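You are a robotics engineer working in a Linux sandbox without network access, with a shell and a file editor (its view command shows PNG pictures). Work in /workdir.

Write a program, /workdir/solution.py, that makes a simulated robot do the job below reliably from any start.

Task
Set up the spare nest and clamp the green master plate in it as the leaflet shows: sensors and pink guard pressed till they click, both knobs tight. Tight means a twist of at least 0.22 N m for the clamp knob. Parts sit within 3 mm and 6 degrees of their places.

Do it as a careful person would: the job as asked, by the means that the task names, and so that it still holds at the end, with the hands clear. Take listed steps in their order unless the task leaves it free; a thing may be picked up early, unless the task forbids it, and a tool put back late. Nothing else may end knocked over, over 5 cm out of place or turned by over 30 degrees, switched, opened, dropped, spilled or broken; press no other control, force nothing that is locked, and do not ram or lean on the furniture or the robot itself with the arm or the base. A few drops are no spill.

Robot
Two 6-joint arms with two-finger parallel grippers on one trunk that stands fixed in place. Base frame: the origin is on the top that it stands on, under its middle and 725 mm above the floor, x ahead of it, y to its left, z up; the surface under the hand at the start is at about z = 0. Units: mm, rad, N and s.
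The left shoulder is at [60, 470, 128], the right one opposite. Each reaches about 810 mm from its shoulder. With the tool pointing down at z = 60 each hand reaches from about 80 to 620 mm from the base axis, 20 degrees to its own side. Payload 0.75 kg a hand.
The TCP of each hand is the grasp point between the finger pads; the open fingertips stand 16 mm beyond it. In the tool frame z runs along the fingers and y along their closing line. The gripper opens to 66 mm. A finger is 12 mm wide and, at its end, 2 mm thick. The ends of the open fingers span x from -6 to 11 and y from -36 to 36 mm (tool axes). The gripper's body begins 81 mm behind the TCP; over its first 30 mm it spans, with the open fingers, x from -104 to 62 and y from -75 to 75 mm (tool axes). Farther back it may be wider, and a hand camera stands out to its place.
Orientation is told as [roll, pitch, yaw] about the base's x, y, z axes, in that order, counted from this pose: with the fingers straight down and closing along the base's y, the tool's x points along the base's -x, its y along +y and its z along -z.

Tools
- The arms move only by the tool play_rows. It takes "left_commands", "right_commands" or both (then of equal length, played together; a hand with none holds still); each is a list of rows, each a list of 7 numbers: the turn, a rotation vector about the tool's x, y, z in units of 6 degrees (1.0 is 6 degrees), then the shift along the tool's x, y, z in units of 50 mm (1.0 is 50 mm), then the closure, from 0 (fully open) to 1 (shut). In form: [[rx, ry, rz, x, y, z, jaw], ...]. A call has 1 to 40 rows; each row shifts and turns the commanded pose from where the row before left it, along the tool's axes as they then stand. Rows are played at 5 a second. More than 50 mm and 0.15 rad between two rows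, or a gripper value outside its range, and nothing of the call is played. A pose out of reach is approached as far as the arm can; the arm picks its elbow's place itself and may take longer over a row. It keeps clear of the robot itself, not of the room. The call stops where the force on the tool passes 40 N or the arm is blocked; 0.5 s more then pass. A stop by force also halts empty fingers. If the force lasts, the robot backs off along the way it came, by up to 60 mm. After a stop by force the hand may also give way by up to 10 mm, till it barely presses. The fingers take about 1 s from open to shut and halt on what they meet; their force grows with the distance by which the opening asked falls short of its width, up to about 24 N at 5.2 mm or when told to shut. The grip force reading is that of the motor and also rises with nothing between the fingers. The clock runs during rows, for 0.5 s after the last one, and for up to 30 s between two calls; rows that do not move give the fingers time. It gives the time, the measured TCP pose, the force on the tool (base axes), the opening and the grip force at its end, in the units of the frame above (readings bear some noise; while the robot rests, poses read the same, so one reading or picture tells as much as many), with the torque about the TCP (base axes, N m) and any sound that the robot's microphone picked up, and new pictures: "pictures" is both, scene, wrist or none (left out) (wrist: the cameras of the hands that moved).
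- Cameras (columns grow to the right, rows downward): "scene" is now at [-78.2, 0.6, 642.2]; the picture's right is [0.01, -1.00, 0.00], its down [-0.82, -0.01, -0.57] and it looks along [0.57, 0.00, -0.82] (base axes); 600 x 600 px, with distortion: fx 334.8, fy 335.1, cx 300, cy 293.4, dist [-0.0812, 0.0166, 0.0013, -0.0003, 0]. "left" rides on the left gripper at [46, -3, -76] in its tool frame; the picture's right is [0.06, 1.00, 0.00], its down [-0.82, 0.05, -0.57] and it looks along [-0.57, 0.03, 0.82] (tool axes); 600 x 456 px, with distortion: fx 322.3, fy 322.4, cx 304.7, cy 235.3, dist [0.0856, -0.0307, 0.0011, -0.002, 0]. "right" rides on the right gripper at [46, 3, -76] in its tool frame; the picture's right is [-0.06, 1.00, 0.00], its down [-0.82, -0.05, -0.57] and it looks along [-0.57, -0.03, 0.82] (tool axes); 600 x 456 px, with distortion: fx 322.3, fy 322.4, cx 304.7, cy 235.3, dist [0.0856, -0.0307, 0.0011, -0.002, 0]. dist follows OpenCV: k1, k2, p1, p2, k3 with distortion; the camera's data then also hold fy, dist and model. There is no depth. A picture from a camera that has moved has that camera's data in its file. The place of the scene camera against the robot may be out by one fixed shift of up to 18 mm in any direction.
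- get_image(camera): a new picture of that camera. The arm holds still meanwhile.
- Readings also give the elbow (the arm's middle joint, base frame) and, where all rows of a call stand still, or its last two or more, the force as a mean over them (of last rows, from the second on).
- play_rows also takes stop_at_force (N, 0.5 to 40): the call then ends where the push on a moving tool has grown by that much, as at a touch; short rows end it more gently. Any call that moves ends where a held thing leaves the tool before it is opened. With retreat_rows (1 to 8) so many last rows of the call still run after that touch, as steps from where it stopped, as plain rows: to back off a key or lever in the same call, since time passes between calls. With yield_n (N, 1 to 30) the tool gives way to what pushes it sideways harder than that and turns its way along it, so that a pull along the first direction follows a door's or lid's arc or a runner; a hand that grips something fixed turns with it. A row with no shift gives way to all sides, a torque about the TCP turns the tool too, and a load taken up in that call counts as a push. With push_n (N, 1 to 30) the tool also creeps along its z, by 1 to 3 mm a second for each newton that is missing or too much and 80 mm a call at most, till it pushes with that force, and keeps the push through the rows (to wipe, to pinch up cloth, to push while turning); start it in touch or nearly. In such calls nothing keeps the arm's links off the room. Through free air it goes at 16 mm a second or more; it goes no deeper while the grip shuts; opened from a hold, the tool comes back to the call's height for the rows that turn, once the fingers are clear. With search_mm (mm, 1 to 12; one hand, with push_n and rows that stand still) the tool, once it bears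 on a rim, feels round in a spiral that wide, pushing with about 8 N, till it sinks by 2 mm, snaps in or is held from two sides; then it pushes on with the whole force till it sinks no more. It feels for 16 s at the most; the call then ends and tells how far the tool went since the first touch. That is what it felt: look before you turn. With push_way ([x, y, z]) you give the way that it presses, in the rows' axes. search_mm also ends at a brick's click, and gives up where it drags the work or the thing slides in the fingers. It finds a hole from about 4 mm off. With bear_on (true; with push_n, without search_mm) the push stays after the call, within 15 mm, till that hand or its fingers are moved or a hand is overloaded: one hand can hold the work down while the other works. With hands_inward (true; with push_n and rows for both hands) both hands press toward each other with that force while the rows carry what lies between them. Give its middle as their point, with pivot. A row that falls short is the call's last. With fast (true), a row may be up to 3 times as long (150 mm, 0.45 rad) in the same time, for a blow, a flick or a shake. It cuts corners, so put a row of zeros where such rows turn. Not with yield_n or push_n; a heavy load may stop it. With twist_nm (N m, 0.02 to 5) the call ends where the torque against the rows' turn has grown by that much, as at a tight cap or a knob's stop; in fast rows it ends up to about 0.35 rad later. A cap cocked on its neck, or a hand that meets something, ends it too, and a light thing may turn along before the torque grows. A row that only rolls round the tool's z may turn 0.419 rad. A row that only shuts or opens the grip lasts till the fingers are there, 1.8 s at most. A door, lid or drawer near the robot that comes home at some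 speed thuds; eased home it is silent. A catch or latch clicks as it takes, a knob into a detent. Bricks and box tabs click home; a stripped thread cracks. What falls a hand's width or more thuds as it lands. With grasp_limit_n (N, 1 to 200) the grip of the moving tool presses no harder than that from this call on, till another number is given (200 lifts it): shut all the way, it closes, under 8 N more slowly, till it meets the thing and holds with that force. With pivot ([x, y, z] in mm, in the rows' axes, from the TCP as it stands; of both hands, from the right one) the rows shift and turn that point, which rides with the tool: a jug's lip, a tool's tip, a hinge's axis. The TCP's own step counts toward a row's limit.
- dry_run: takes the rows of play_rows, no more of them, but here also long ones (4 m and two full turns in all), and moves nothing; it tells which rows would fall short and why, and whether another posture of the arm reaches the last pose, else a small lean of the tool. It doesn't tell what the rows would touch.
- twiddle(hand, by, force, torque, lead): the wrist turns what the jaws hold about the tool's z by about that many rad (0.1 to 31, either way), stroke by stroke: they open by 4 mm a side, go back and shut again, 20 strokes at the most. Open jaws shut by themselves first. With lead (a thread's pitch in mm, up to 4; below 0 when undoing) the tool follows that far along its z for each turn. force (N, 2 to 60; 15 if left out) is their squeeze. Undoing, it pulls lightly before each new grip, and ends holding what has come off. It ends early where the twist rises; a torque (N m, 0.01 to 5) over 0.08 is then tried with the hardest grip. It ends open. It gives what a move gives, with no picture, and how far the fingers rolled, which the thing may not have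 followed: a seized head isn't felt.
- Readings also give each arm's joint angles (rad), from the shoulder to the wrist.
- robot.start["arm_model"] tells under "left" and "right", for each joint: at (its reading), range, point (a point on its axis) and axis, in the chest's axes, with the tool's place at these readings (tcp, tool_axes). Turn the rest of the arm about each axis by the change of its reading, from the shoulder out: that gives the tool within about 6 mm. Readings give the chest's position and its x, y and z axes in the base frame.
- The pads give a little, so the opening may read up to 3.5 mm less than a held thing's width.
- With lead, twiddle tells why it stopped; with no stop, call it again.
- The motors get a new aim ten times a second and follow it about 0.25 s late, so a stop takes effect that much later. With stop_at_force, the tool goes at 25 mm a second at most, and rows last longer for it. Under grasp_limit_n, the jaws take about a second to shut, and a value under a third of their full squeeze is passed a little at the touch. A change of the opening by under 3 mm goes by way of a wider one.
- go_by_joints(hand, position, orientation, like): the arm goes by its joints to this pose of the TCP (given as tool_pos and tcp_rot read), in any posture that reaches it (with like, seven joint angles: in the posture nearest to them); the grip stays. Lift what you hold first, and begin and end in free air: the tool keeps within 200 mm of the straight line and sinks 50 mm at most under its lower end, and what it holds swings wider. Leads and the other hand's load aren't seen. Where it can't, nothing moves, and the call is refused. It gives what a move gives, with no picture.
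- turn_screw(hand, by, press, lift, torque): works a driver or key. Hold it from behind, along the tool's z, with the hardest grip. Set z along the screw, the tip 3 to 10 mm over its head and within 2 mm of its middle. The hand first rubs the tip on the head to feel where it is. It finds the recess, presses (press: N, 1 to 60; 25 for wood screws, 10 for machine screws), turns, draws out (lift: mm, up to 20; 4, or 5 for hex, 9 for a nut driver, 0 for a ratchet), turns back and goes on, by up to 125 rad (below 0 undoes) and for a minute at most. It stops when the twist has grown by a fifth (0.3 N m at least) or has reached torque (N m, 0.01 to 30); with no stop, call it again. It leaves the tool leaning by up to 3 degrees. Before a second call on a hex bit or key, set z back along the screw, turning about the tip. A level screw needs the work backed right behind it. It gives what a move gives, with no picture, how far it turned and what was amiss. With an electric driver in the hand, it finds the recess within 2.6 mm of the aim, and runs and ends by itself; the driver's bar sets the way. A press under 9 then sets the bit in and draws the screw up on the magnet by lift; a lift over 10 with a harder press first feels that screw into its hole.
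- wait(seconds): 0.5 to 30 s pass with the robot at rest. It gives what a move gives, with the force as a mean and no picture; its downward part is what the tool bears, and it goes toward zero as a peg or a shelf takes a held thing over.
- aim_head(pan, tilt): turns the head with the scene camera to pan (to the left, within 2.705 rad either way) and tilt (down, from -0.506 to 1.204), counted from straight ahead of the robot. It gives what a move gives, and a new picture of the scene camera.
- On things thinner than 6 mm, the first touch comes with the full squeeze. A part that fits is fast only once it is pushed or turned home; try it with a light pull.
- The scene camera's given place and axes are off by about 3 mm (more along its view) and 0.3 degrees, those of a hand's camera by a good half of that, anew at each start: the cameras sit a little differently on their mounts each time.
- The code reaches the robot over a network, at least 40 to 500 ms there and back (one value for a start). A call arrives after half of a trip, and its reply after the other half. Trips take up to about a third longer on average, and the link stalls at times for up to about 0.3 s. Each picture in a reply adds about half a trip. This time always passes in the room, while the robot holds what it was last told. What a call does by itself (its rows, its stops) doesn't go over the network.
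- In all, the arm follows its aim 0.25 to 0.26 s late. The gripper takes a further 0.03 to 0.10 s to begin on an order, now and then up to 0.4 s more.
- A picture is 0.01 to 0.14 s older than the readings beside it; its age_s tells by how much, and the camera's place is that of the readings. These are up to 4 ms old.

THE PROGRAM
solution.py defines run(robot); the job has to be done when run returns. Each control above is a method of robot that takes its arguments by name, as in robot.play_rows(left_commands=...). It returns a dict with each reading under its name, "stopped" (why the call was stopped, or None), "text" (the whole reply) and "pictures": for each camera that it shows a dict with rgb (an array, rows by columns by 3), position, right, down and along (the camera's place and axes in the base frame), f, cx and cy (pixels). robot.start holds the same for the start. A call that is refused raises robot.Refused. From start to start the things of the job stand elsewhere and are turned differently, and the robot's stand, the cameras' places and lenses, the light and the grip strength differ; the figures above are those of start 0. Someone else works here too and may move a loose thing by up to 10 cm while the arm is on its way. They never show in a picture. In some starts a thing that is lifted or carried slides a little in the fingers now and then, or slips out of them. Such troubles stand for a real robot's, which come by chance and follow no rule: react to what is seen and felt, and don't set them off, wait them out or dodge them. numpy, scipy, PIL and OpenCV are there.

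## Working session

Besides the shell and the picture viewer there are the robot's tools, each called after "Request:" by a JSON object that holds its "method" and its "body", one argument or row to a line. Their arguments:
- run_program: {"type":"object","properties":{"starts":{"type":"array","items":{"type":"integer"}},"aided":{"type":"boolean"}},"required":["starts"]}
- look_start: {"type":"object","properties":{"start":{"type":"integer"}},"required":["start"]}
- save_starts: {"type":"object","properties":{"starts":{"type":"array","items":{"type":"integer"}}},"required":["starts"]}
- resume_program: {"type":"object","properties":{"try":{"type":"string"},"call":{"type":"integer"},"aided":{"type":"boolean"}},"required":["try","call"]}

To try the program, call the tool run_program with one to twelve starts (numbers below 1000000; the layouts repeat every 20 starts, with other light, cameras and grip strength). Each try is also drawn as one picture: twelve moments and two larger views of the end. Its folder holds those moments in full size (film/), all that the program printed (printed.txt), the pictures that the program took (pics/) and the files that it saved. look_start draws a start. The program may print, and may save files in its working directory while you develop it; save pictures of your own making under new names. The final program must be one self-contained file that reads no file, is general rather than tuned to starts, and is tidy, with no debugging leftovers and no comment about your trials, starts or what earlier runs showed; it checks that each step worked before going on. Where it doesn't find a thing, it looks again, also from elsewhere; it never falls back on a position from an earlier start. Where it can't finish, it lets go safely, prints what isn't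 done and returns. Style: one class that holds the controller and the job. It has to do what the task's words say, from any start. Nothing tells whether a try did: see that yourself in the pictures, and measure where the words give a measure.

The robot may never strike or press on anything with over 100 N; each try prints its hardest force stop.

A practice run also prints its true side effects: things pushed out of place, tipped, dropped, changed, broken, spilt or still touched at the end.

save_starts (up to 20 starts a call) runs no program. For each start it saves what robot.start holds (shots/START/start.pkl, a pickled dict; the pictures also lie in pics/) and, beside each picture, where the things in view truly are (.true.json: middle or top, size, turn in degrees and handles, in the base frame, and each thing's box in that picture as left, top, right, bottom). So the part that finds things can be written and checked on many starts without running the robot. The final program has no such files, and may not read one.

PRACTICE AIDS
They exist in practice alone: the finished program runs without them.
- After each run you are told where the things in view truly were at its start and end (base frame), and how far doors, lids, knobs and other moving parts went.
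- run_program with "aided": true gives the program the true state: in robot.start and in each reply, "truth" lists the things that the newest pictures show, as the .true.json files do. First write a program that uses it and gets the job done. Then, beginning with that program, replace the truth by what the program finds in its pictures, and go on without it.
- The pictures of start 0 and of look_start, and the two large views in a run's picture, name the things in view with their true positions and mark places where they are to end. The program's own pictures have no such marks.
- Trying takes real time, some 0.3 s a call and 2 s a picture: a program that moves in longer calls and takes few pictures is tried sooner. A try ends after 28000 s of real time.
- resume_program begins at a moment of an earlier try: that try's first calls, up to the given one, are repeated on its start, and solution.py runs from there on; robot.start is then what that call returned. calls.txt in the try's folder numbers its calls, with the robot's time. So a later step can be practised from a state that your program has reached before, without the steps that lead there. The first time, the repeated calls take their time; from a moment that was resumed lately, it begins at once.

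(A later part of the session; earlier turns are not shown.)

```bash
cd /workdir && cat src/n_handle.py
```

```text
    # ------------------------------------------------------------------------ planning

    def strain(self, hand, tools):
        """How awkward each tool pose is for the arm; infinite where it cannot work."""
        shoulder = self.arms[hand].shoulder + self.arms[hand].errors[9:12]
        q, above = joints_for(shoulder, tools), joints_for(shoulder - APPROACH * UP, tools)
        reached = ((np.minimum(q, above) > JOINT_LOW) & (np.maximum(q, above) < JOINT_HIGH)).all(-1)
        at_back = reached & (tools[:, 0, 3] > self.sill - 250)
        reached[at_back] = sill_gap(self.sill, shift(z=APPROACH) @ tools[at_back]) > 12
        lean = np.arccos(np.clip(-tools[:, 2, 2], -1, 1))
        cost = (2.5 * lean ** 2 + 8 * tools[:, 2, 1] ** 2 + 4 * np.maximum(1.0 - q[:, 2], 0) ** 2
                + 0.03 * q[:, 5] ** 2 + 0.3 * q[:, 3] ** 2)
        for mishap in (tool for which, tool in self.mishaps if which == hand):
            apart = np.linalg.norm(tools[:, :3, 3] - mishap[:3, 3], axis=1) / 120
            turned_by = np.linalg.norm(tools[:, :3, :3] - mishap[:3, :3], axis=(1, 2)) / 0.6
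            cost += 0.7 * np.exp(-apart ** 2 - turned_by ** 2)
        return np.where(reached, cost, np.inf)

    @staticmethod
    def crowding(relief, tools, widths, rubbing_cost):
        """A cost for things near the gripper at each pose; infinite where it would hit one."""
        room = headroom(relief.near, tools, BODY_POINTS)
        cost = np.clip(1 - room / 25, 0, 1)
        cost[room < 5] = np.where(headroom(relief.close, tools[room < 5], BODY_POINTS) > 4, TIGHT_COST, np.inf)
        for width in set(widths):
            chosen = np.flatnonzero((widths == width) & np.isfinite(cost))
            open_fingers = finger_points(min(width + FINGER_PLAY, FULL_OPENING))
            cost[chosen] += 0.6 * meets(relief.near, tools[chosen], open_fingers) + 0.4 * (headroom(relief.wide, tools[chosen], BODY_POINTS) < 12)
            for heights, fingers, fee in ((relief.close, np.r_[open_fingers, finger_points(width + 4)], rubbing_cost),
                                          (relief.close, finger_points(width + 4), 4), (relief.exact, finger_points(width + 2), 7),
                                          (relief.core, finger_points(width + 2), 9), (relief.core, finger_points(width - 2), np.inf)):
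                chosen = chosen[np.isfinite(cost[chosen])]
                chosen = chosen[meets(heights, tools[chosen], fingers)]
                cost[chosen] += fee
        return cost

    def grasp_costs(self, kind, poses, skews, relief, rubbing_cost=np.inf):
        """The cost of each grasp at each pose, by (pose, symmetry, grasp, hand).

        At a skew, the wide open fingers swivel a narrow part into line as they shut.
        """
        poses = np.array([swivelled(kind, pose, skew) for pose, skew in zip(poses, skews)])
        tools = (poses[:, None] @ kind.symmetries)[:, :, None] @ np.array([grasp.tool for grasp in kind.grasps])
        chosen = np.nonzero((tools[..., 2, 2] < -np.cos(1.1)) & (np.abs(tools[..., 2, 1]) < 0.3))
        costs = np.full((*tools.shape[:3], len(HANDS)), np.inf)
        strains = np.stack([self.strain(hand, tools[chosen]) for hand in HANDS], -1)
        reached = np.isfinite(strains).any(1)
        chosen = tuple(index[reached] for index in chosen)
        widths, own_costs = np.array([(grasp.width, grasp.cost) for grasp in kind.grasps])[chosen[2]].T
        skews = np.abs(skews)[chosen[0]]
        own_costs = own_costs / 2 + np.where(skews > 0, np.where(widths < 25, SKEW_COST + 2 * skews, np.inf), 0)
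        widths[skews > 0] = FULL_OPENING - FINGER_PLAY
        costs[chosen] = strains[reached] + (self.crowding(relief, tools[chosen], widths, rubbing_cost) + own_costs)[:, None]
        return costs

    def free_spots(self, relief):
        """Roomy spots on the bench: between the arms, and in front of each."""
        room = RELIEF_CELL * cv2.distanceTransform((relief.close <= 0).astype(np.uint8), cv2.DIST_L2, 3)
        spots = []
        for low, high in (((110, -90), (240, 90)), ((200, -480), (440, -140)), ((110, -330), (260, -90)), ((110, 90), (260, 300))):
            grid = np.stack(np.meshgrid(*(np.arange(a, b + 1, 10.0) for a, b in zip(low, high))), -1).reshape(-1, 2)
            free = np.minimum(sample(room, (grid - RELIEF_CORNER) / RELIEF_CELL),
                              distance(PLATE_SPACE, carry(inverse(self.nest.pose), np.c_[grid, np.ones(len(grid))])))
            best = np.argmax(np.minimum(free, 110) - 0.1 * np.linalg.norm(grid - grid.mean(0), axis=1))
            spots.append((grid[best], free[best]))
        return spots

    def plan(self, part, seats=(), but=()):
        """The first leg of the easiest way to get the part to the first seat, or with no seats out of the way.

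        The way may lead through rests on the bench and through the other seats, to change hands or grips.
        """
        kind, relief = KINDS[part.kind], relief_of(self.things(part, *but))
        places = [(part.pose, np.inf)] + [(seat.pose, REGRASP_COST * (seat is not seats[0])) for seat in seats]
        for spot, free in self.free_spots(relief) if part.kind != "plate" else ():
            for rest, cost in kind.rests:
                radius = np.linalg.norm(carry(rest, kind.shape.hull)[:, :2], axis=1).max()
                yaws = [0] if kind.is_round and abs(rest[2, 2]) > 0.9 else np.arange(12) * np.pi / (12 if kind.spins == 2 else 6)
                if free > radius + 12 and (seats or np.linalg.norm(spot - part.pose[:2, 3]) > 90):
                    places += [(shift(*spot) @ turn(z=yaw) @ rest, REGRASP_COST + cost) for yaw in yaws]
        poses, fees = (np.array(column) for column in zip(*places))
        index = np.arange(len(poses))
        is_seat, is_end = (index > 0) & (index <= len(seats)), index == 1 if seats else index > 0
        skews = span(0.6 * (not kind.is_round and part.kind != "plate"), 0.3)
        costs = self.grasp_costs(kind, poses, np.zeros(len(poses)), relief)
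        firsts = self.grasp_costs(kind, [part.pose] * len(skews), skews, relief, RUBBING_COST)
        taking = np.r_[[firsts.min((0, 1))], costs[1:].min(1)].reshape(len(poses), -1)
        unfit = [abs(grasp.tool[2, 2]) < np.cos(kind.seat_lean) or grasp.cost > POOR_GRIP_COST for grasp in kind.grasps]
        setting = np.where(is_seat[:, None], np.where(np.repeat(unfit, len(HANDS)), np.inf, 2 * taking), taking)
        to_go = np.where(is_end, 0.0, np.inf)
        for _ in range(4):
            onward = setting + (fees + to_go)[:, None]
            to_go = np.where(is_end, 0.0, (taking + onward.min(0)).min(1))
        choice = np.argmin(taking[0] + onward.min(0))
        place, (grasp, hand) = np.argmin(onward[:, choice]), divmod(choice, len(HANDS))
        skew, symmetry = divmod(np.argmin(firsts[:, :, grasp, hand]), len(kind.symmetries))
        return SimpleNamespace(cost=to_go[0], first_cost=taking[0, choice] if np.isfinite(to_go[0]) else np.inf,
                               part=part, hand=HANDS[hand], grasp=kind.grasps[grasp], skew=skews[skew],
                               start=part.pose @ kind.symmetries[symmetry],
                               goal=poses[place] @ kind.symmetries[np.argmin(costs[place, :, grasp, hand])],
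                               seats=seats, seat=seats[place - 1] if is_seat[place] else None, is_last=is_end[place])

    # ------------------------------------------------------------------------ measuring

    def around(self, point, *but):
        """The things that could hide something at this point."""
        held = [SimpleNamespace(shape=arm.held.shape, pose=self.tool(hand) @ arm.grip) for hand, arm in self.arms.items() if arm.held]
        near = [thing for thing in self.things(*but) if distance(thing.shape, carry(inverse(thing.pose), point)) < 120]
        return held + near

    def measure(self, view, part, reach):
        """Refits a standing part that lies within reach of where it is thought to be."""
        kind = KINDS[part.kind]
        middle = carry(part.pose, kind.middle)
        upright_and_round = kind.is_round and abs(part.pose[2, 2]) > 0.99
        shifts, turns = span(reach, max(reach / 12, 0.7)), 0 if upright_and_round else span(0.02 * reach, 0.05)
        fit = best_fit([view], part.shape, part.pose, part.spread, middle, self.around(middle, part), (shifts, shifts, 0, 0, 0, turns))
        if is_reversed(view, part, fit.pose, self.around(middle, part)):
            fit.pose = fit.pose @ BACKWARDS
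        self.note('measure', view, part, fit)
        return fit

    def measure_held(self, hand, view):
        """Refits the held part, which can slide and pitch between the pads; tells whether it was recognised."""
        arm = self.arms[hand]
        in_tool = seen_from(view, inverse(self.tool(hand)) @ view.pose)
        spread = np.array([1.0, 0.2, 1.0, 0.004, 0.03, 0.004])
        searches = [(span(6, 1), 0, span(8, 1), 0, span(0.3, 0.03), 0), (span(12, 1.5), 0, span(15, 1.5), 0, span(0.9, 0.05), 0)]
        if arm.held.kind == "plate":
            spread = np.array([1.0, 0.5, 1.0, 0.03, 0.03, 0.05])
            searches = [(0, 0, span(3, 1), span(limit, limit / 6), span(limit, limit / 6), span(limit, limit / 8)) for limit in (0.13, 0.4)]
        for ranges, least in zip(searches, (0.42, 0.5)):
            fit = best_fit([in_tool], arm.held.shape, arm.grip, spread, PADS, (), ranges)
            if np.abs(fit.step / spread).max() > 2:
                fit = fit_shape([in_tool], arm.held.shape, fit.pose, spread, PADS)
            self.note('held', in_tool, arm.held, fit)
            if fit.share > least and fit.count > 15:
                arm.grip = fit.pose
                if is_reversed(in_tool, arm.held, fit.pose):
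                    arm.grip = fit.pose @ BACKWARDS
                    raise RuntimeError("the finger is held end for end")
                return True
        return False

    def seen_seat(self, view, seat):
        """How this view's measure of the nest or, for the guard, of the plate moves the seat."""
        bearer = next(part for part in self.parts if part.kind == "plate") if seat.kind == "guard" else self.nest
        point, shifts = seat.pose[:3, 3], span(4, 1)
        fit = best_fit([view], bearer.shape, bearer.pose, [1.5] * 3 + [0.004] * 3, point, self.around(point, bearer),
                       (shifts, shifts, shifts, 0, 0, 0), count=2)
        self.note('nest', view, bearer, fit)
        trusted = fit.share > 0.55 and fit.count > 30 and np.linalg.norm(fit.step[:3]) < 1.5 + fit.count / 25
        return fit.pose @ inverse(bearer.pose) if trusted else np.eye(4)

    # ------------------------------------------------------------------------ handling

    def find_again(self, plan):
        """Looks at the part from just above the planned grasp, and gives it as it lies now."""
        kind, view = KINDS[plan.part.kind], self.look(plan.hand)
        fit = self.measure(view, plan.part, 15)
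        if fit.share > (0.58 if np.linalg.norm(fit.step[:3]) < 3 else 0.72) * kind.clarity and fit.count > 28:
            plan.part.pose, plan.part.range, plan.part.quality = fit.pose, 0.0, max(plan.part.quality, fit.share)
        elif kind.name == "plate":
            self.forget(plan.part)
        else:
            plan.part.range = np.inf
        self.observe(plan.hand, view)
        plan.part.range = 200.0
        for part in self.loose_parts(kind.name):
            poses = part.pose @ kind.symmetries
            gaps = [np.linalg.norm(carry(pose, kind.shape.hull) - carry(plan.start, kind.shape.hull), axis=1).max() for pose in poses]
            if min(gaps) < (45 if kind.name == "plate" else 20):
                part.pose = poses[np.argmin(gaps)]
                return part
        raise RuntimeError(f"the {kind.name} no longer lies as it did")

    def sidestepped(self, part, tool, opening):
        """The grasp, shifted along its closing line as far as things beside the part demand."""
        relief, fingers, sidesteps = relief_of(self.things(part)), finger_points(opening), span(7.5, 1.5)
        tools = np.array([tool @ shift(y=sidestep) for sidestep in sidesteps])
        rubbing = sum(fee * meets(heights, tools, fingers) for heights, fee in ((relief.close, 1), (relief.exact, 2), (relief.core, 4)))
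        tool = tools[np.argmin(rubbing + sidesteps ** 2 / 25)]
        if headroom(relief.core, tool[None], fingers)[0] < -3:
            raise RuntimeError(f"something is in the way of the {part.kind}")
        return tool

    def take(self, plan):
        hand, arm = plan.hand, self.arms[plan.hand]
        self.park(OTHER[hand])
        self.last_seen, arm.jaw = plan.start[:3, 3], 0.0
        kind, opening = KINDS[plan.part.kind], FULL_OPENING if plan.skew else min(plan.grasp.width + FINGER_PLAY, FULL_OPENING)
        self.travel(hand, shift(z=APPROACH) @ swivelled(kind, plan.start, plan.skew) @ plan.grasp.tool)
        part = self.find_again(plan)
        goal = self.sidestepped(part, swivelled(kind, part.pose, plan.skew) @ plan.grasp.tool, opening)
        arm.jaw = 1 - opening / FULL_OPENING
        self.approach(hand, goal, PADS, 8, 1.5)
        if self.sink(hand, goal, PADS)["stopped"]:
            raise RuntimeError(f"the fingers met something beside the {part.kind}")
        self.settle(hand, goal, PADS, 1.5, 1.6)
        self.note('pre', hand, self.miss(hand, goal, PADS))
        self.set_opening(hand, 0, rest=2)
        part.range = np.inf
        if not -5 < arm.opening - plan.grasp.width < 2.5 + 25 * abs(plan.skew):
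            raise RuntimeError(f"the fingers closed to {arm.opening:.0f} mm on the {part.kind}")
        slid = difference(inverse(self.tool(hand) @ shift(*PADS)) @ goal @ shift(*PADS), np.eye(4)) * [1, 0, 1, 0, 1, 0]
        arm.held, arm.grip = part, nudged(shift(*PADS), slid) @ inverse(plan.grasp.tool @ shift(*PADS))

    def lift(self, hand, height=APPROACH, pace=20):
        self.glide(hand, shift(z=height) @ self.tool(hand), pace)

    def foot(self, hand):
        """The middle of the held part's lower end, in tool axes."""
        arm = self.arms[hand]
        ends = carry(arm.grip, [[0, 0, 0], 2 * KINDS[arm.held.kind].middle])
        return ends[np.argmin(carry(self.tool(hand), ends)[:, 2])]

    def release(self, hand, pose):
        """Lets go of the part, which is to stay at this pose."""
        arm = self.arms[hand]
        arm.held.pose, arm.held.spread, arm.held.range, arm.held = pose, RESTING, np.inf, None
        self.last_seen = pose[:3, 3]
        self.set_opening(hand, arm.opening + FINGER_PLAY, [at_ease(arm.q)], rest=4)
        self.lift(hand)

    def set_down(self, hand, goal):
        arm = self.arms[hand]
        self.travel(hand, shift(z=45) @ goal @ inverse(arm.grip))
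        self.measure_held(hand, self.look(hand))
        tool = goal @ inverse(arm.grip)
        tool[2, 3] -= min(carry(tool, finger_points(arm.opening + FINGER_PLAY))[:, 2].min(), 0)
        self.glide(hand, shift(z=9) @ tool)
        self.sink(hand, shift(z=-3) @ tool, carry(arm.grip, KINDS[arm.held.kind].middle))
        self.release(hand, goal)

    def get_rid_of(self, hand):
        """Sets the held part on the bench, as near to one of its rests as this grip can turn it."""
        arm = self.arms[hand]
        kind, relief = KINDS[arm.held.kind], relief_of(self.things())
        if kind.name == "plate":
            return self.set_down(hand, arm.held.pose)
        hull, options = carry(arm.grip, kind.shape.hull), []
        for spot, free in self.free_spots(relief):
            tools = np.array([reaching(arm.shoulder, [*spot, 0], bank, roll) @ turn(y=pitch)
                              for bank in (0, 0.3) for roll in span(2.7, 0.45) for pitch in span(1.0, 0.1)])
            tools[:, 2, 3] -= headroom(0 * relief.exact, tools, np.r_[hull, finger_points(arm.opening + FINGER_PLAY)])
            ups = (tools @ arm.grip)[:, 2, :3]
            tipping = np.min([np.arccos(np.clip(np.cos(np.arccos(ups[:, 2]) - np.arccos(rest[2, 2])) if kind.is_round else np.abs(ups @ rest[2, :3]), -1, 1))
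                              + 0.05 * cost for rest, cost in kind.rests], 0)
            costs = self.strain(hand, tools) + 8 * tipping + 0.1 * max(80 - free, 0) + 20 * (headroom(relief.near, tools, BODY_POINTS) < 5)
            options.append((costs.min(), tools[costs.argmin()] @ arm.grip))
        self.set_down(hand, min(options, key=lambda option: option[0])[1])

    # ------------------------------------------------------------------------ seating

    def insert(self, hand, seat, goal):
        """Feels the held part into its seat; goal is the seat's pose as this grip needs it.

        A part that bears on the rim drifts aside as the arm presses, so each try aims against the last drift.
        """
        arm, mouth, doubts = self.arms[hand], KINDS[seat.kind].mouth, 0
        drift, seat.is_tried = unit(goal[:2, 3] - arm.shoulder[:2]), True
        self.travel(hand, shift(z=mouth + 36) @ goal @ inverse(arm.grip))
        for attempt in range(8):
            view = self.look(hand)
            doubts += not self.measure_held(hand, view)
            tool, foot = self.seen_seat(view, seat) @ goal @ inverse(arm.grip), self.foot(hand)
            if doubts > 2 or not self.reaches(hand, tool, -0.1):
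                break
            aside = shift(*1.5 * (attempt > 1) * spokes(5)[2 * attempt % 5, :2] - 0.7 * drift)
            self.approach(hand, aside @ shift(z=mouth) @ tool, foot, 5, 0.6 if seat.kind == "knob" else 0.8)
            self.note('at', 'above', hand, tool, foot)
            if seat.kind == "knob":
                self.sink(hand, aside @ shift(z=mouth - 5) @ tool, foot)
                if self.start_thread(hand):
                    return
            else:
                self.sink(hand, aside @ shift(z=mouth - 6) @ tool, foot, stir=min(2 + 0.5 * attempt, 3.2))
                self.note('at', 'stirred', hand, tool, foot)
                offset = -self.miss(hand, aside @ tool, foot)
                if offset[2] > mouth - 2.5:
                    drift = np.clip(offset[:2], -3.5, 3.5)
                elif (self.press_home if seat.kind in CLICKING else self.slide_home)(hand, tool, foot):
                    return
                else:
                    doubts += 1.5 * (seat.kind in CLICKING)
            self.lift(hand, mouth + 32 + self.miss(hand, tool, foot)[2])
        arm.held.quality = DOUBTFUL
        raise RuntimeError(f"the {seat.kind} did not go into its seat")

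    def press_home(self, hand, tool, foot):
        """Presses a part that has entered its seat, harder each time; tells whether it has clicked."""
        arm = self.arms[hand]
        self.sink(hand, shift(z=-3) @ tool, foot, stir=1.0, turns=1)
        for force in (12, 20, 28):
            if not self.has_clicked and np.hypot(*self.miss(hand, tool, foot)[:2]) < 8:
                self.play(hand, [], rest=8, push_n=force, push_way=(-self.tool(hand)[2, :3]).tolist())
                arm.aim = at_ease(arm.q)
                self.note('at', 'pressed %d' % self.has_clicked, hand, tool, foot)
        return self.has_clicked

    def slide_home(self, hand, tool, foot):
        """Lowers a part that has entered its seat as far as it goes; tells whether it can be let go there."""
        stalls = 0
        while stalls < 2:
            height = -self.miss(hand, tool, foot)[2]
            if height > 30 and not stalls:
                self.sink(hand, shift(z=height - 16) @ tool, foot, stir=1.0, turns=1)
            else:
                self.sink(hand, shift(z=max(height - 14, -3)) @ tool, foot, stir=1.0 + stalls, turns=1 + stalls)
            self.note('at', 'pushed', hand, tool, foot)
            lower = -self.miss(hand, tool, foot)[2]
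            stalls += lower > height - 5
            if lower < (2.0, 4.5, 7.0)[stalls]:
                return True
        return False

    def roll(self, hand, angle, opening=0.0, pace=0.41, **options):
        """Sets the fingers and rolls the wrist to this angle; gives the reason of a stop, or an empty text."""
        arm = self.arms[hand]
        jaw, count = float(1 - opening / FULL_OPENING), int(abs(angle - arm.aim[5]) / pace) + 1
        rows = [[0, 0, float((angle - arm.aim[5]) / count / np.radians(6)), 0, 0, 0, jaw]] * count
        reply = self.robot.play_rows(**{hand + "_commands": [[0.0] * 6 + [jaw]] * (jaw != arm.jaw) + rows}, **options)
        self.take_readings(reply)
        arm.jaw, arm.aim = jaw, at_ease(arm.q) if reply["stopped"] else np.r_[arm.aim[:5], angle]
        return reply["stopped"] or ""

    def start_thread(self, hand):
        """Turns the knob that bears on its stud; tells whether it then resists the turn or a light pull."""
        arm = self.arms[hand]
        if self.roll(hand, ROLL_LIMIT, twist_nm=KNOB_TWIST):
            return True
        before = self.tool(hand)
        self.follow(hand, np.linspace(arm.q, self.joints(hand, shift(z=11) @ before), 4)[1:], in_touch=True)
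        self.play(hand, [], rest=2)
        self.note('at', 'pulled', hand, before, (0, 0, 0))
        return self.tool(hand)[2, 3] - before[2, 3] < 6

    def tighten(self, hand, seat):
        """Screws the started knob down, stroke by stroke, till the twist stops a fast stroke and then a slow one."""
        arm = self.arms[hand]
        knob, arm.held, is_down = arm.held, None, False
        knob.pose = seat.pose
        self.play(hand, [at_ease(arm.q)])
        for _ in range(16):
            self.roll(hand, 0.0 if is_down else -ROLL_LIMIT, opening=48)
            centred = shift(*seat.pose[:3, 3] + KNOB_GRIP * UP) @ turn(z=heading(self.tool(hand) @ TOOL_DOWN)) @ TOOL_DOWN
            if np.linalg.norm(self.miss(hand, centred, (0, 0, 0))[:3] * [1, 1, 0.5]) > 3:
                self.glide(hand, centred)
            start = arm.q[5]
            angle, pace = (0.6, 0.025) if is_down else (ROLL_LIMIT, 0.41)
            is_tight = "torque" in self.roll(hand, angle, pace=pace, twist_nm=KNOB_TWIST)
            self.note('stroke', hand, seat, start, is_tight)
            if arm.opening < 20:
                break
            if is_down and is_tight:
                arm.held = knob
                return
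            is_down = is_tight
        raise RuntimeError("the knob did not get tight")

    def measure_seated(self, hand, part, seat, rise=4):
        """Refits a part that is thought to be in this seat, or up to so much higher."""
        view = self.look(hand)
        kind, expected = KINDS[part.kind], self.seen_seat(view, seat) @ part.pose
        middle, tilts = carry(expected, kind.middle), 0.004 if kind.name == "plate" else 0.03
        fit = best_fit([view], part.shape, expected, [1, 1, rise / 2, tilts, tilts, 0.02], middle, self.around(middle, part),
                       (span(2, 1), span(2, 1), np.arange(-4, rise + 1), 0, 0, 0))
        scene = scene_of(view, self.arms[hand].tint, self.bench, [])
        account_for(scene, self.things(part))
        fit.share *= min(agreement(scene, kind, fit.pose)[1] + 0.45, 1)
        self.note('sits', view, part, fit)
        fit.is_home = (fit.share > 0.55 * kind.clarity and fit.count > 15 and np.linalg.norm(fit.step[:2]) < 2.8
                       and -3.5 < fit.step[2] < 2.5 and np.linalg.norm(fit.step[3:5]) < 0.06
                       and not is_reversed(view, part, fit.pose, [self.nest]))
        return fit

    def move(self, plan):
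        """Carries out one leg of a plan, and checks a part that has reached its own seat."""
        hand, seat, self.has_clicked = plan.hand, plan.seat, False
        self.note('plan', plan)
        self.take(plan)
        part = self.arms[hand].held
        is_on_stud = seat and seat.kind == "knob" and np.linalg.norm(part.pose[:3, 3] - seat.pose[:3, 3]) < 10
        if not (is_on_stud and self.start_thread(hand)):
            self.lift(hand)
            self.measure_held(hand, self.look(hand))
            if not seat:
                return self.set_down(hand, plan.goal)
            self.insert(hand, seat, plan.goal)
        if seat.kind == "knob":
            self.tighten(hand, seat)
        self.release(hand, plan.goal)
        for attempt in range(3):
            if attempt:
                self.look_over(plan.goal[:3, 3], 170, [hand], whim=1.0)
            if self.measure_seated(hand, part, seat).is_home or seat.kind in CLICKING:
                seat.part = part if plan.is_last else None
                return
        part.spread, part.quality = LEANING, DOUBTFUL
        raise RuntimeError(f"the {seat.kind} does not sit in its seat")
```

```bash
cd /workdir && cat src/o_search.py
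```

```text
    # ------------------------------------------------------------------------ searching

    def supports(self):
        return [thing for thing in self.things() if thing.kind in ("nest", "rack", "plate") or self.seat_of(thing)]

    def seat_of(self, part):
        return next((seat for step in self.steps for seat in step if seat.part is part), None)

    def loose_parts(self, *kinds):
        return [part for part in self.things() if part.kind in (kinds or KINDS) and not self.seat_of(part)]

    def open_seats(self):
        return [seat for step in self.steps for seat in step if not seat.part]

    def lacking(self, least=SURE):
        """The kinds of which fewer parts are known, as surely as this, than seats are open."""
        wanted = [seat.kind for seat in self.open_seats()]
        return {kind for kind in wanted if sum(part.quality > least for part in self.loose_parts(kind)) < wanted.count(kind)}

    def forget(self, part):
        self.parts = [other for other in self.parts if other is not part]

    def overview(self):
        """A picture of the scene camera with both arms out of the way, and the bench's tint in it."""
        for hand in HANDS:
            self.park(hand)
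        view = view_of(self.robot.get_image(camera="scene")["pictures"]["scene"], self.scene_pose)
        return view, np.median(bench_tint(view, self.nest), 0)

    def find_furniture(self):
        """Finds the bench, the rack and the plate on its rails, and adds what stands fixed."""
        view, tint = self.overview()
        blue = ~widened(~colour_masks(view, tint)["bench"], 3)
        _, labels, sizes, _ = cv2.connectedComponentsWithStats(blue.astype(np.uint8))
        ground = at_height(view, np.argwhere(blue & (sizes[labels, 4] > 400))[:, ::-1], 0)[:, :2]
        bench = np.array([np.maximum(ground.min(0), [10, -700]), np.minimum(ground.max(0), [800, 700])])
        bases = [(arm.shoulder + arm.errors[9:12]) * [1, 1, 0] for arm in self.arms.values()]
        middle = np.mean([arm.errors[9:11] for arm in self.arms.values()], 0)
        fixed = [thing_of("pole", POLE, shift(*middle)), thing_of("wall", WALL, shift(bench[1, 0] + 8))]
        self.sill = bench[1, 0] + 8 - SILL_DEPTH
        fixed += [thing_of("base", ARM_BASE, shift(*base)) for base in bases]
        scene = scene_of(view, tint, bench, [])
        account_for(scene, self.furniture + fixed)
        rack, plate = find_large(scene, RACK, 24, [0.5, 0.002, 0.002]), find_large(scene, SHAPES["plate"], 48, [18, 0.002, 0.002])
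        self.note('large', view, rack, plate)
        if min(rack.share, plate.share) < 0.35:
            raise RuntimeError("the scene camera did not find the rack and the plate")
        self.furniture += fixed + [thing_of("rack", RACK, rack.pose), thing_of("rails", RAILS, plate.pose @ shift(z=-plate.pose[2, 3]))]
        self.parts, self.bench, self.last_seen = [thing_of("plate", SHAPES["plate"], plate.pose, RAISED)], bench, rack.pose[:3, 3] - [120, 0, 0]

    def find_plate(self):
        view, tint = self.overview()
        scene = scene_of(view, tint, self.bench, [])
        account_for(scene, [])
        fit = find_fallen_plate(scene)
        self.note('large', view, fit)
        if fit.share < 0.45:
            raise RuntimeError("the scene camera did not find the plate")
        self.parts.append(thing_of("plate", SHAPES["plate"], fit.pose, RAISED))

    def look_over(self, point, reach, hands=HANDS, whim=0.0):
        """Brings the hand that is best placed for it to where its camera has the point in clear view; gives that hand."""
        relief, options = relief_of(self.things()), []
        for hand in hands:
            arm = self.arms[hand]
            target = carry(arm.mount, [0, -0.2 * reach, reach])
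            tools = np.array([reaching(arm.shoulder, point, lean, roll) @ shift(*-target)
                              for lean in np.arange(-0.4, 0.65, 0.1) for roll in span(2.7, 0.3)])
            costs = 0.3 * self.strain(hand, shift(z=-APPROACH) @ tools) + 100 * (unit((tools @ arm.mount)[:, :3, 3] - point)[:, 2] - 0.9) ** 2
            costs += 0.1 * np.abs(joints_for(arm.shoulder, tools)[:, 5] - arm.q[5]) + 0.2 * (hand != self.hand)
            costs += whim * np.tile(self.dice.random(19), 11) + 0.001 * np.linalg.norm(point - arm.shoulder)
            costs[headroom(np.maximum(relief.wide, np.float32(CLUTTER_HEIGHT - 20)), tools, np.r_[finger_points(FULL_OPENING), BODY_POINTS]) < 20] = np.inf
            options.append((costs.min(), hand, tools[costs.argmin()]))
        cost, hand, tool = min(options, key=lambda option: option[0])
        if np.isinf(cost):
            return self.look_over(point, reach + 50, hands, whim) if reach < 300 else None
        self.park(OTHER[hand])
        self.arms[hand].jaw = 0.0
        self.travel(hand, tool)
        return hand

    def examine(self, point, reach, whim=0.0):
        hand = self.look_over(point, reach, whim=whim)
        if hand:
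            self.observe(hand, self.look(hand), on_nest=distance(NEST, carry(inverse(self.nest.pose), point)) < 40)

    def look_into(self, seat):
        """Looks whether a part that the hand has lost is in its seat."""
        kind = KINDS[seat.kind]
        hand, part = self.look_over(carry(seat.pose, kind.middle), 170, whim=1.0), thing_of(kind.name, kind.shape, seat.pose, RAISED)
        fit = hand and self.measure_seated(hand, part, seat, rise=10)
        if fit and fit.share > 0.75 * kind.clarity and fit.count > 28:
            part.pose = fit.pose
            self.parts.append(part)
            if fit.is_home and kind.name != "knob" and (self.has_clicked or kind.name not in CLICKING):
                seat.part = part

    def surplus(self):
        """The kinds of which more parts are known than seats are open."""
        wanted = [seat.kind for seat in self.open_seats()]
        return {part.kind for part in self.loose_parts() if len(self.loose_parts(part.kind)) > wanted.count(part.kind)}

    def unexplained_spots(self):
        """Where the scene camera shows something that no known thing accounts for, and that could be a lacking part."""
        view, tint = self.overview()
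        scene = scene_of(view, tint, self.bench, [])
        allowed = scene.over_bench
        for _ in range(20):
            account_for(scene, self.things())
            seed, width = widest_patch(scene, self.lacking(0), allowed)
            if not width:
                break
            allowed = allowed & (np.linalg.norm(scene.grid - seed, axis=-1) * scene.scale > 45)
            yield at_height(view, [seed], 15)[0] * [1, 1, 0]

    def doubtful_spots(self):
        """Where a part is not known for sure, or could be a lacking part of the same colour."""
        examined = []
        for _ in range(14):
            colours = {KINDS[kind].colour for kind in self.lacking(0)}
            middles = [carry(part.pose, KINDS[part.kind].middle) for part in self.loose_parts()
                       if part.quality <= SURE or part.kind in self.surplus() and KINDS[part.kind].colour in colours]
            middles = [middle for middle in middles if all(np.linalg.norm(middle - point) > 25 for point in examined)]
            examined += middles[:1]
            yield from middles[:1]

    def all_spots(self):
        """A grid over the bench, outward from where a part was last seen."""
        corner = self.last_seen[:2] + self.dice.uniform(-85, 85, 2)
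        grid = np.stack(np.meshgrid(corner[0] + span(680, 170), corner[1] + span(1190, 170)), -1).reshape(-1, 2)
        grid = grid[((grid > self.bench[0] - 20) & (grid < self.bench[1] + 20)).all(1)].clip(self.bench[0] + 80, self.bench[1] - 80)
        yield from sorted(np.c_[grid, np.zeros(len(grid))], key=lambda point: np.linalg.norm(point - self.last_seen))

    def search(self, laps):
        """Looks over the bench, at the likely spots first and from new sides in each lap, till no part is lacking."""
        for lap in range(laps):
            for seat in self.open_seats():
                if seat.is_tried and seat.kind in self.lacking(0) and not self.in_the_way(seat):
                    self.look_into(seat)
            spots = chain([self.last_seen * [1, 1, 0]], self.unexplained_spots(), carry(self.nest.pose, corners(0, 0, 0, 60, 80)),
                          self.all_spots() if lap % 2 else ())
            while self.lacking(0) and self.has_time and (point := next(spots, None)) is not None:
                self.examine(point, 280 if lap % 4 < 2 else 230, whim=min(lap, 1))
            for point in self.doubtful_spots():
                self.examine(point, 190, whim=min(lap, 1))
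            if not self.lacking(0) or not self.has_time:
                return
            for part in self.loose_parts():
                part.range = np.inf

    def observe(self, hand, view, on_nest=False):
        """Brings the list of loose parts up to date with a view; on_nest also seeks grey parts on the nest."""
        scene = scene_of(view, self.arms[hand].tint, self.bench, self.supports())
        if on_nest:
            scene.odd = odd_patches(view, scene.colours, self.nest) & ~union(silhouettes(view, self.supports()[1:]).values(), view.free)
        doubtful = []
        for part in self.loose_parts():
            kind = KINDS[part.kind]
            middle = carry(part.pose, kind.middle)
            reach = np.linalg.norm(middle - view.pose[:3, 3])
            if part.kind == "plate" or reach > 380 or sample(view.free, project(view, middle[None]))[0] < 1:
                continue
            account_for(scene, self.things(part))
            in_view, coloured, _ = agreement(scene, kind, part.pose)
            if in_view > 0.5 and coloured < 0.15:
                self.forget(part)
            elif in_view > 0.8 and reach / in_view < 1.15 * part.range:
                scene.news[kind.colour] |= scene.colours[kind.colour]
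                again = fit_part(scene, kind, part.pose, part.spread)
                if again.quality > 0.9 or again.quality > part.quality:
                    vars(part).update(vars(again))
                if again.quality <= 0.9:
                    doubtful.append((part, again.quality))
        for part, _ in doubtful:
            self.forget(part)
        account_for(scene, self.things())
        self.parts += new_parts(scene, {seat.kind: 1.0 if seat.kind in self.lacking() else 0.5
                                        for seat in self.open_seats() if seat.kind != "plate"})
        for part, quality in doubtful:
            part.quality = (part.quality + quality) / 2
            if part.quality > 0.6 and agreement(scene, KINDS[part.kind], part.pose)[0] > 0.6:
                self.parts.append(part)
        for part in sorted(self.loose_parts(), key=lambda part: part.quality):
            if part.quality <= SURE and part.kind in self.surplus() - self.lacking():
                self.forget(part)
        self.note('observed', view)

    # ------------------------------------------------------------------------ the job

    def in_the_way(self, seat):
        """The loose parts that lie on the seat or, for the plate, where it would cover them."""
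        shape, pose = (PLATE_SPACE, self.nest.pose) if seat.kind == "plate" else (KINDS[seat.kind].shape, seat.pose)
        return [part for part in self.loose_parts()
                if part.kind != "plate" and distance(shape, carry(inverse(pose) @ part.pose, KINDS[part.kind].points)).min() < 3]

    def next_move(self, seats):
        """The plan for the hardest of these seats, or for a part that has to make way first."""
        plans = []
        for seat in seats:
            parts, alike = self.in_the_way(seat), [other for other in seats if other.kind == seat.kind]
            if parts and (parts[0].kind != seat.kind or seat.kind == "knob"):
                return self.with_room(self.plan(parts[0], [seat] * (parts[0].kind == seat.kind)))
            spare = [other for other in alike if other is not seat and seat.kind in ("pin", "post") and not self.in_the_way(other)]
            parts = parts or sorted(self.loose_parts(seat.kind), key=lambda part: -part.quality)[:len(alike)]
            plans.append(min((self.plan(part, [seat, *spare]) for part in parts), key=lambda plan: plan.cost))
        return self.with_room(max(plans, key=lambda plan: plan.cost if plan.first_cost < TIGHT_COST else -plan.cost))

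    def with_room(self, plan):
        """The plan itself or, where loose parts hem its part in, a plan that takes one of those away."""
        if plan.first_cost < TIGHT_COST:
            return plan
        others = sorted((part for part in self.loose_parts() if part is not plan.part and part.kind != "plate"),
                        key=lambda part: np.linalg.norm(part.pose[:3, 3] - plan.part.pose[:3, 3]))
        for count, other in enumerate(others[:6], 1):
            if self.plan(plan.part, plan.seats, others[:count]).first_cost < TIGHT_COST:
                return min(plan, self.plan(other), key=lambda option: option.first_cost)
        return plan

    def advance(self):
        """Does the next thing that the job needs; tells whether there is more that can be done."""
        if not self.nest:
            for hand in HANDS:
                self.park(hand)
            self.find_nest()
        for hand in HANDS:
            if self.arms[hand].tint is None:
                self.calibrate(hand)
        if self.bench is None:
            self.find_furniture()
        if "plate" in self.lacking(0):
            self.find_plate()
        seats = next(filter(None, ([seat for seat in step if not seat.part] for step in self.steps)))
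        needed = {seat.kind for seat in seats}
        if self.lacking(0) - (self.not_found - needed):
            self.search(laps=4 if self.lacking(0) & needed and self.not_found else 2)
            if self.lacking(0) & needed & self.not_found:
                return False
            self.not_found = self.lacking(0)
            return True
        plan = self.next_move(seats)
        self.second_looks = (self.second_looks + 1) % 3 if plan.part.quality <= SURE and plan.part.kind != "plate" else 0
        if self.second_looks:
            plan.part.range = np.inf
            self.examine(carry(plan.part.pose, KINDS[plan.part.kind].middle), 190, whim=1.0)
            return True
        if np.isinf(plan.cost):
            self.examine(plan.start[:3, 3], 200, whim=1.0)
            raise RuntimeError(f"there is no way to move the {plan.part.kind}")
        self.move(plan)
        return bool(self.open_seats())

    def free_hand(self):
        """After a setback: gets the hand that moved last empty and clear. What cannot be lifted is let go."""
        hand, arm = self.hand, self.arms[self.hand]
        if arm.held and (arm.opening < 3 or self.is_caught):
            self.last_seen = carry(self.tool(hand) @ arm.grip, KINDS[arm.held.kind].middle)
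            self.forget(arm.held)
            arm.held = None
        if not arm.held and (arm.jaw == 1 or self.is_caught):
            self.set_opening(hand, arm.opening + FINGER_PLAY, rest=4)
        self.is_caught = True
        if self.tool(hand)[2, 3] < 150:
            self.lift(hand, 35, pace=5)
        self.is_caught = False
        if arm.held:
            self.get_rid_of(hand)

    def run(self):
        going_on, troubled = True, False
        while (going_on or troubled) and len(self.mishaps) < MOST_SETBACKS + 3:
            try:
                if troubled:
                    self.free_hand()
                    going_on, troubled = len(self.mishaps) < MOST_SETBACKS, False
                else:
                    going_on = self.has_time and self.advance()
            except Exception as setback:
                self.note('setback', setback)
                print(f"Setback: {setback}")
                self.mishaps.append((self.hand, self.tool(self.hand)))
                troubled = True
        self.finish()

    def finish(self):
        for hand in HANDS:
            try:
                self.set_opening(hand, FULL_OPENING)
                self.arms[hand].held = None
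                self.park(hand)
            except (RuntimeError, self.robot.Refused) as setback:
                print(f"The {hand} arm is not parked: {setback}")
        left = [seat.kind for seat in self.open_seats()] if self.steps else ["all steps"]
        print("Not done: " + ", ".join(left) if left else "The nest is set up and the plate is clamped.")


def run(robot):
    NestJob(robot).run()
```

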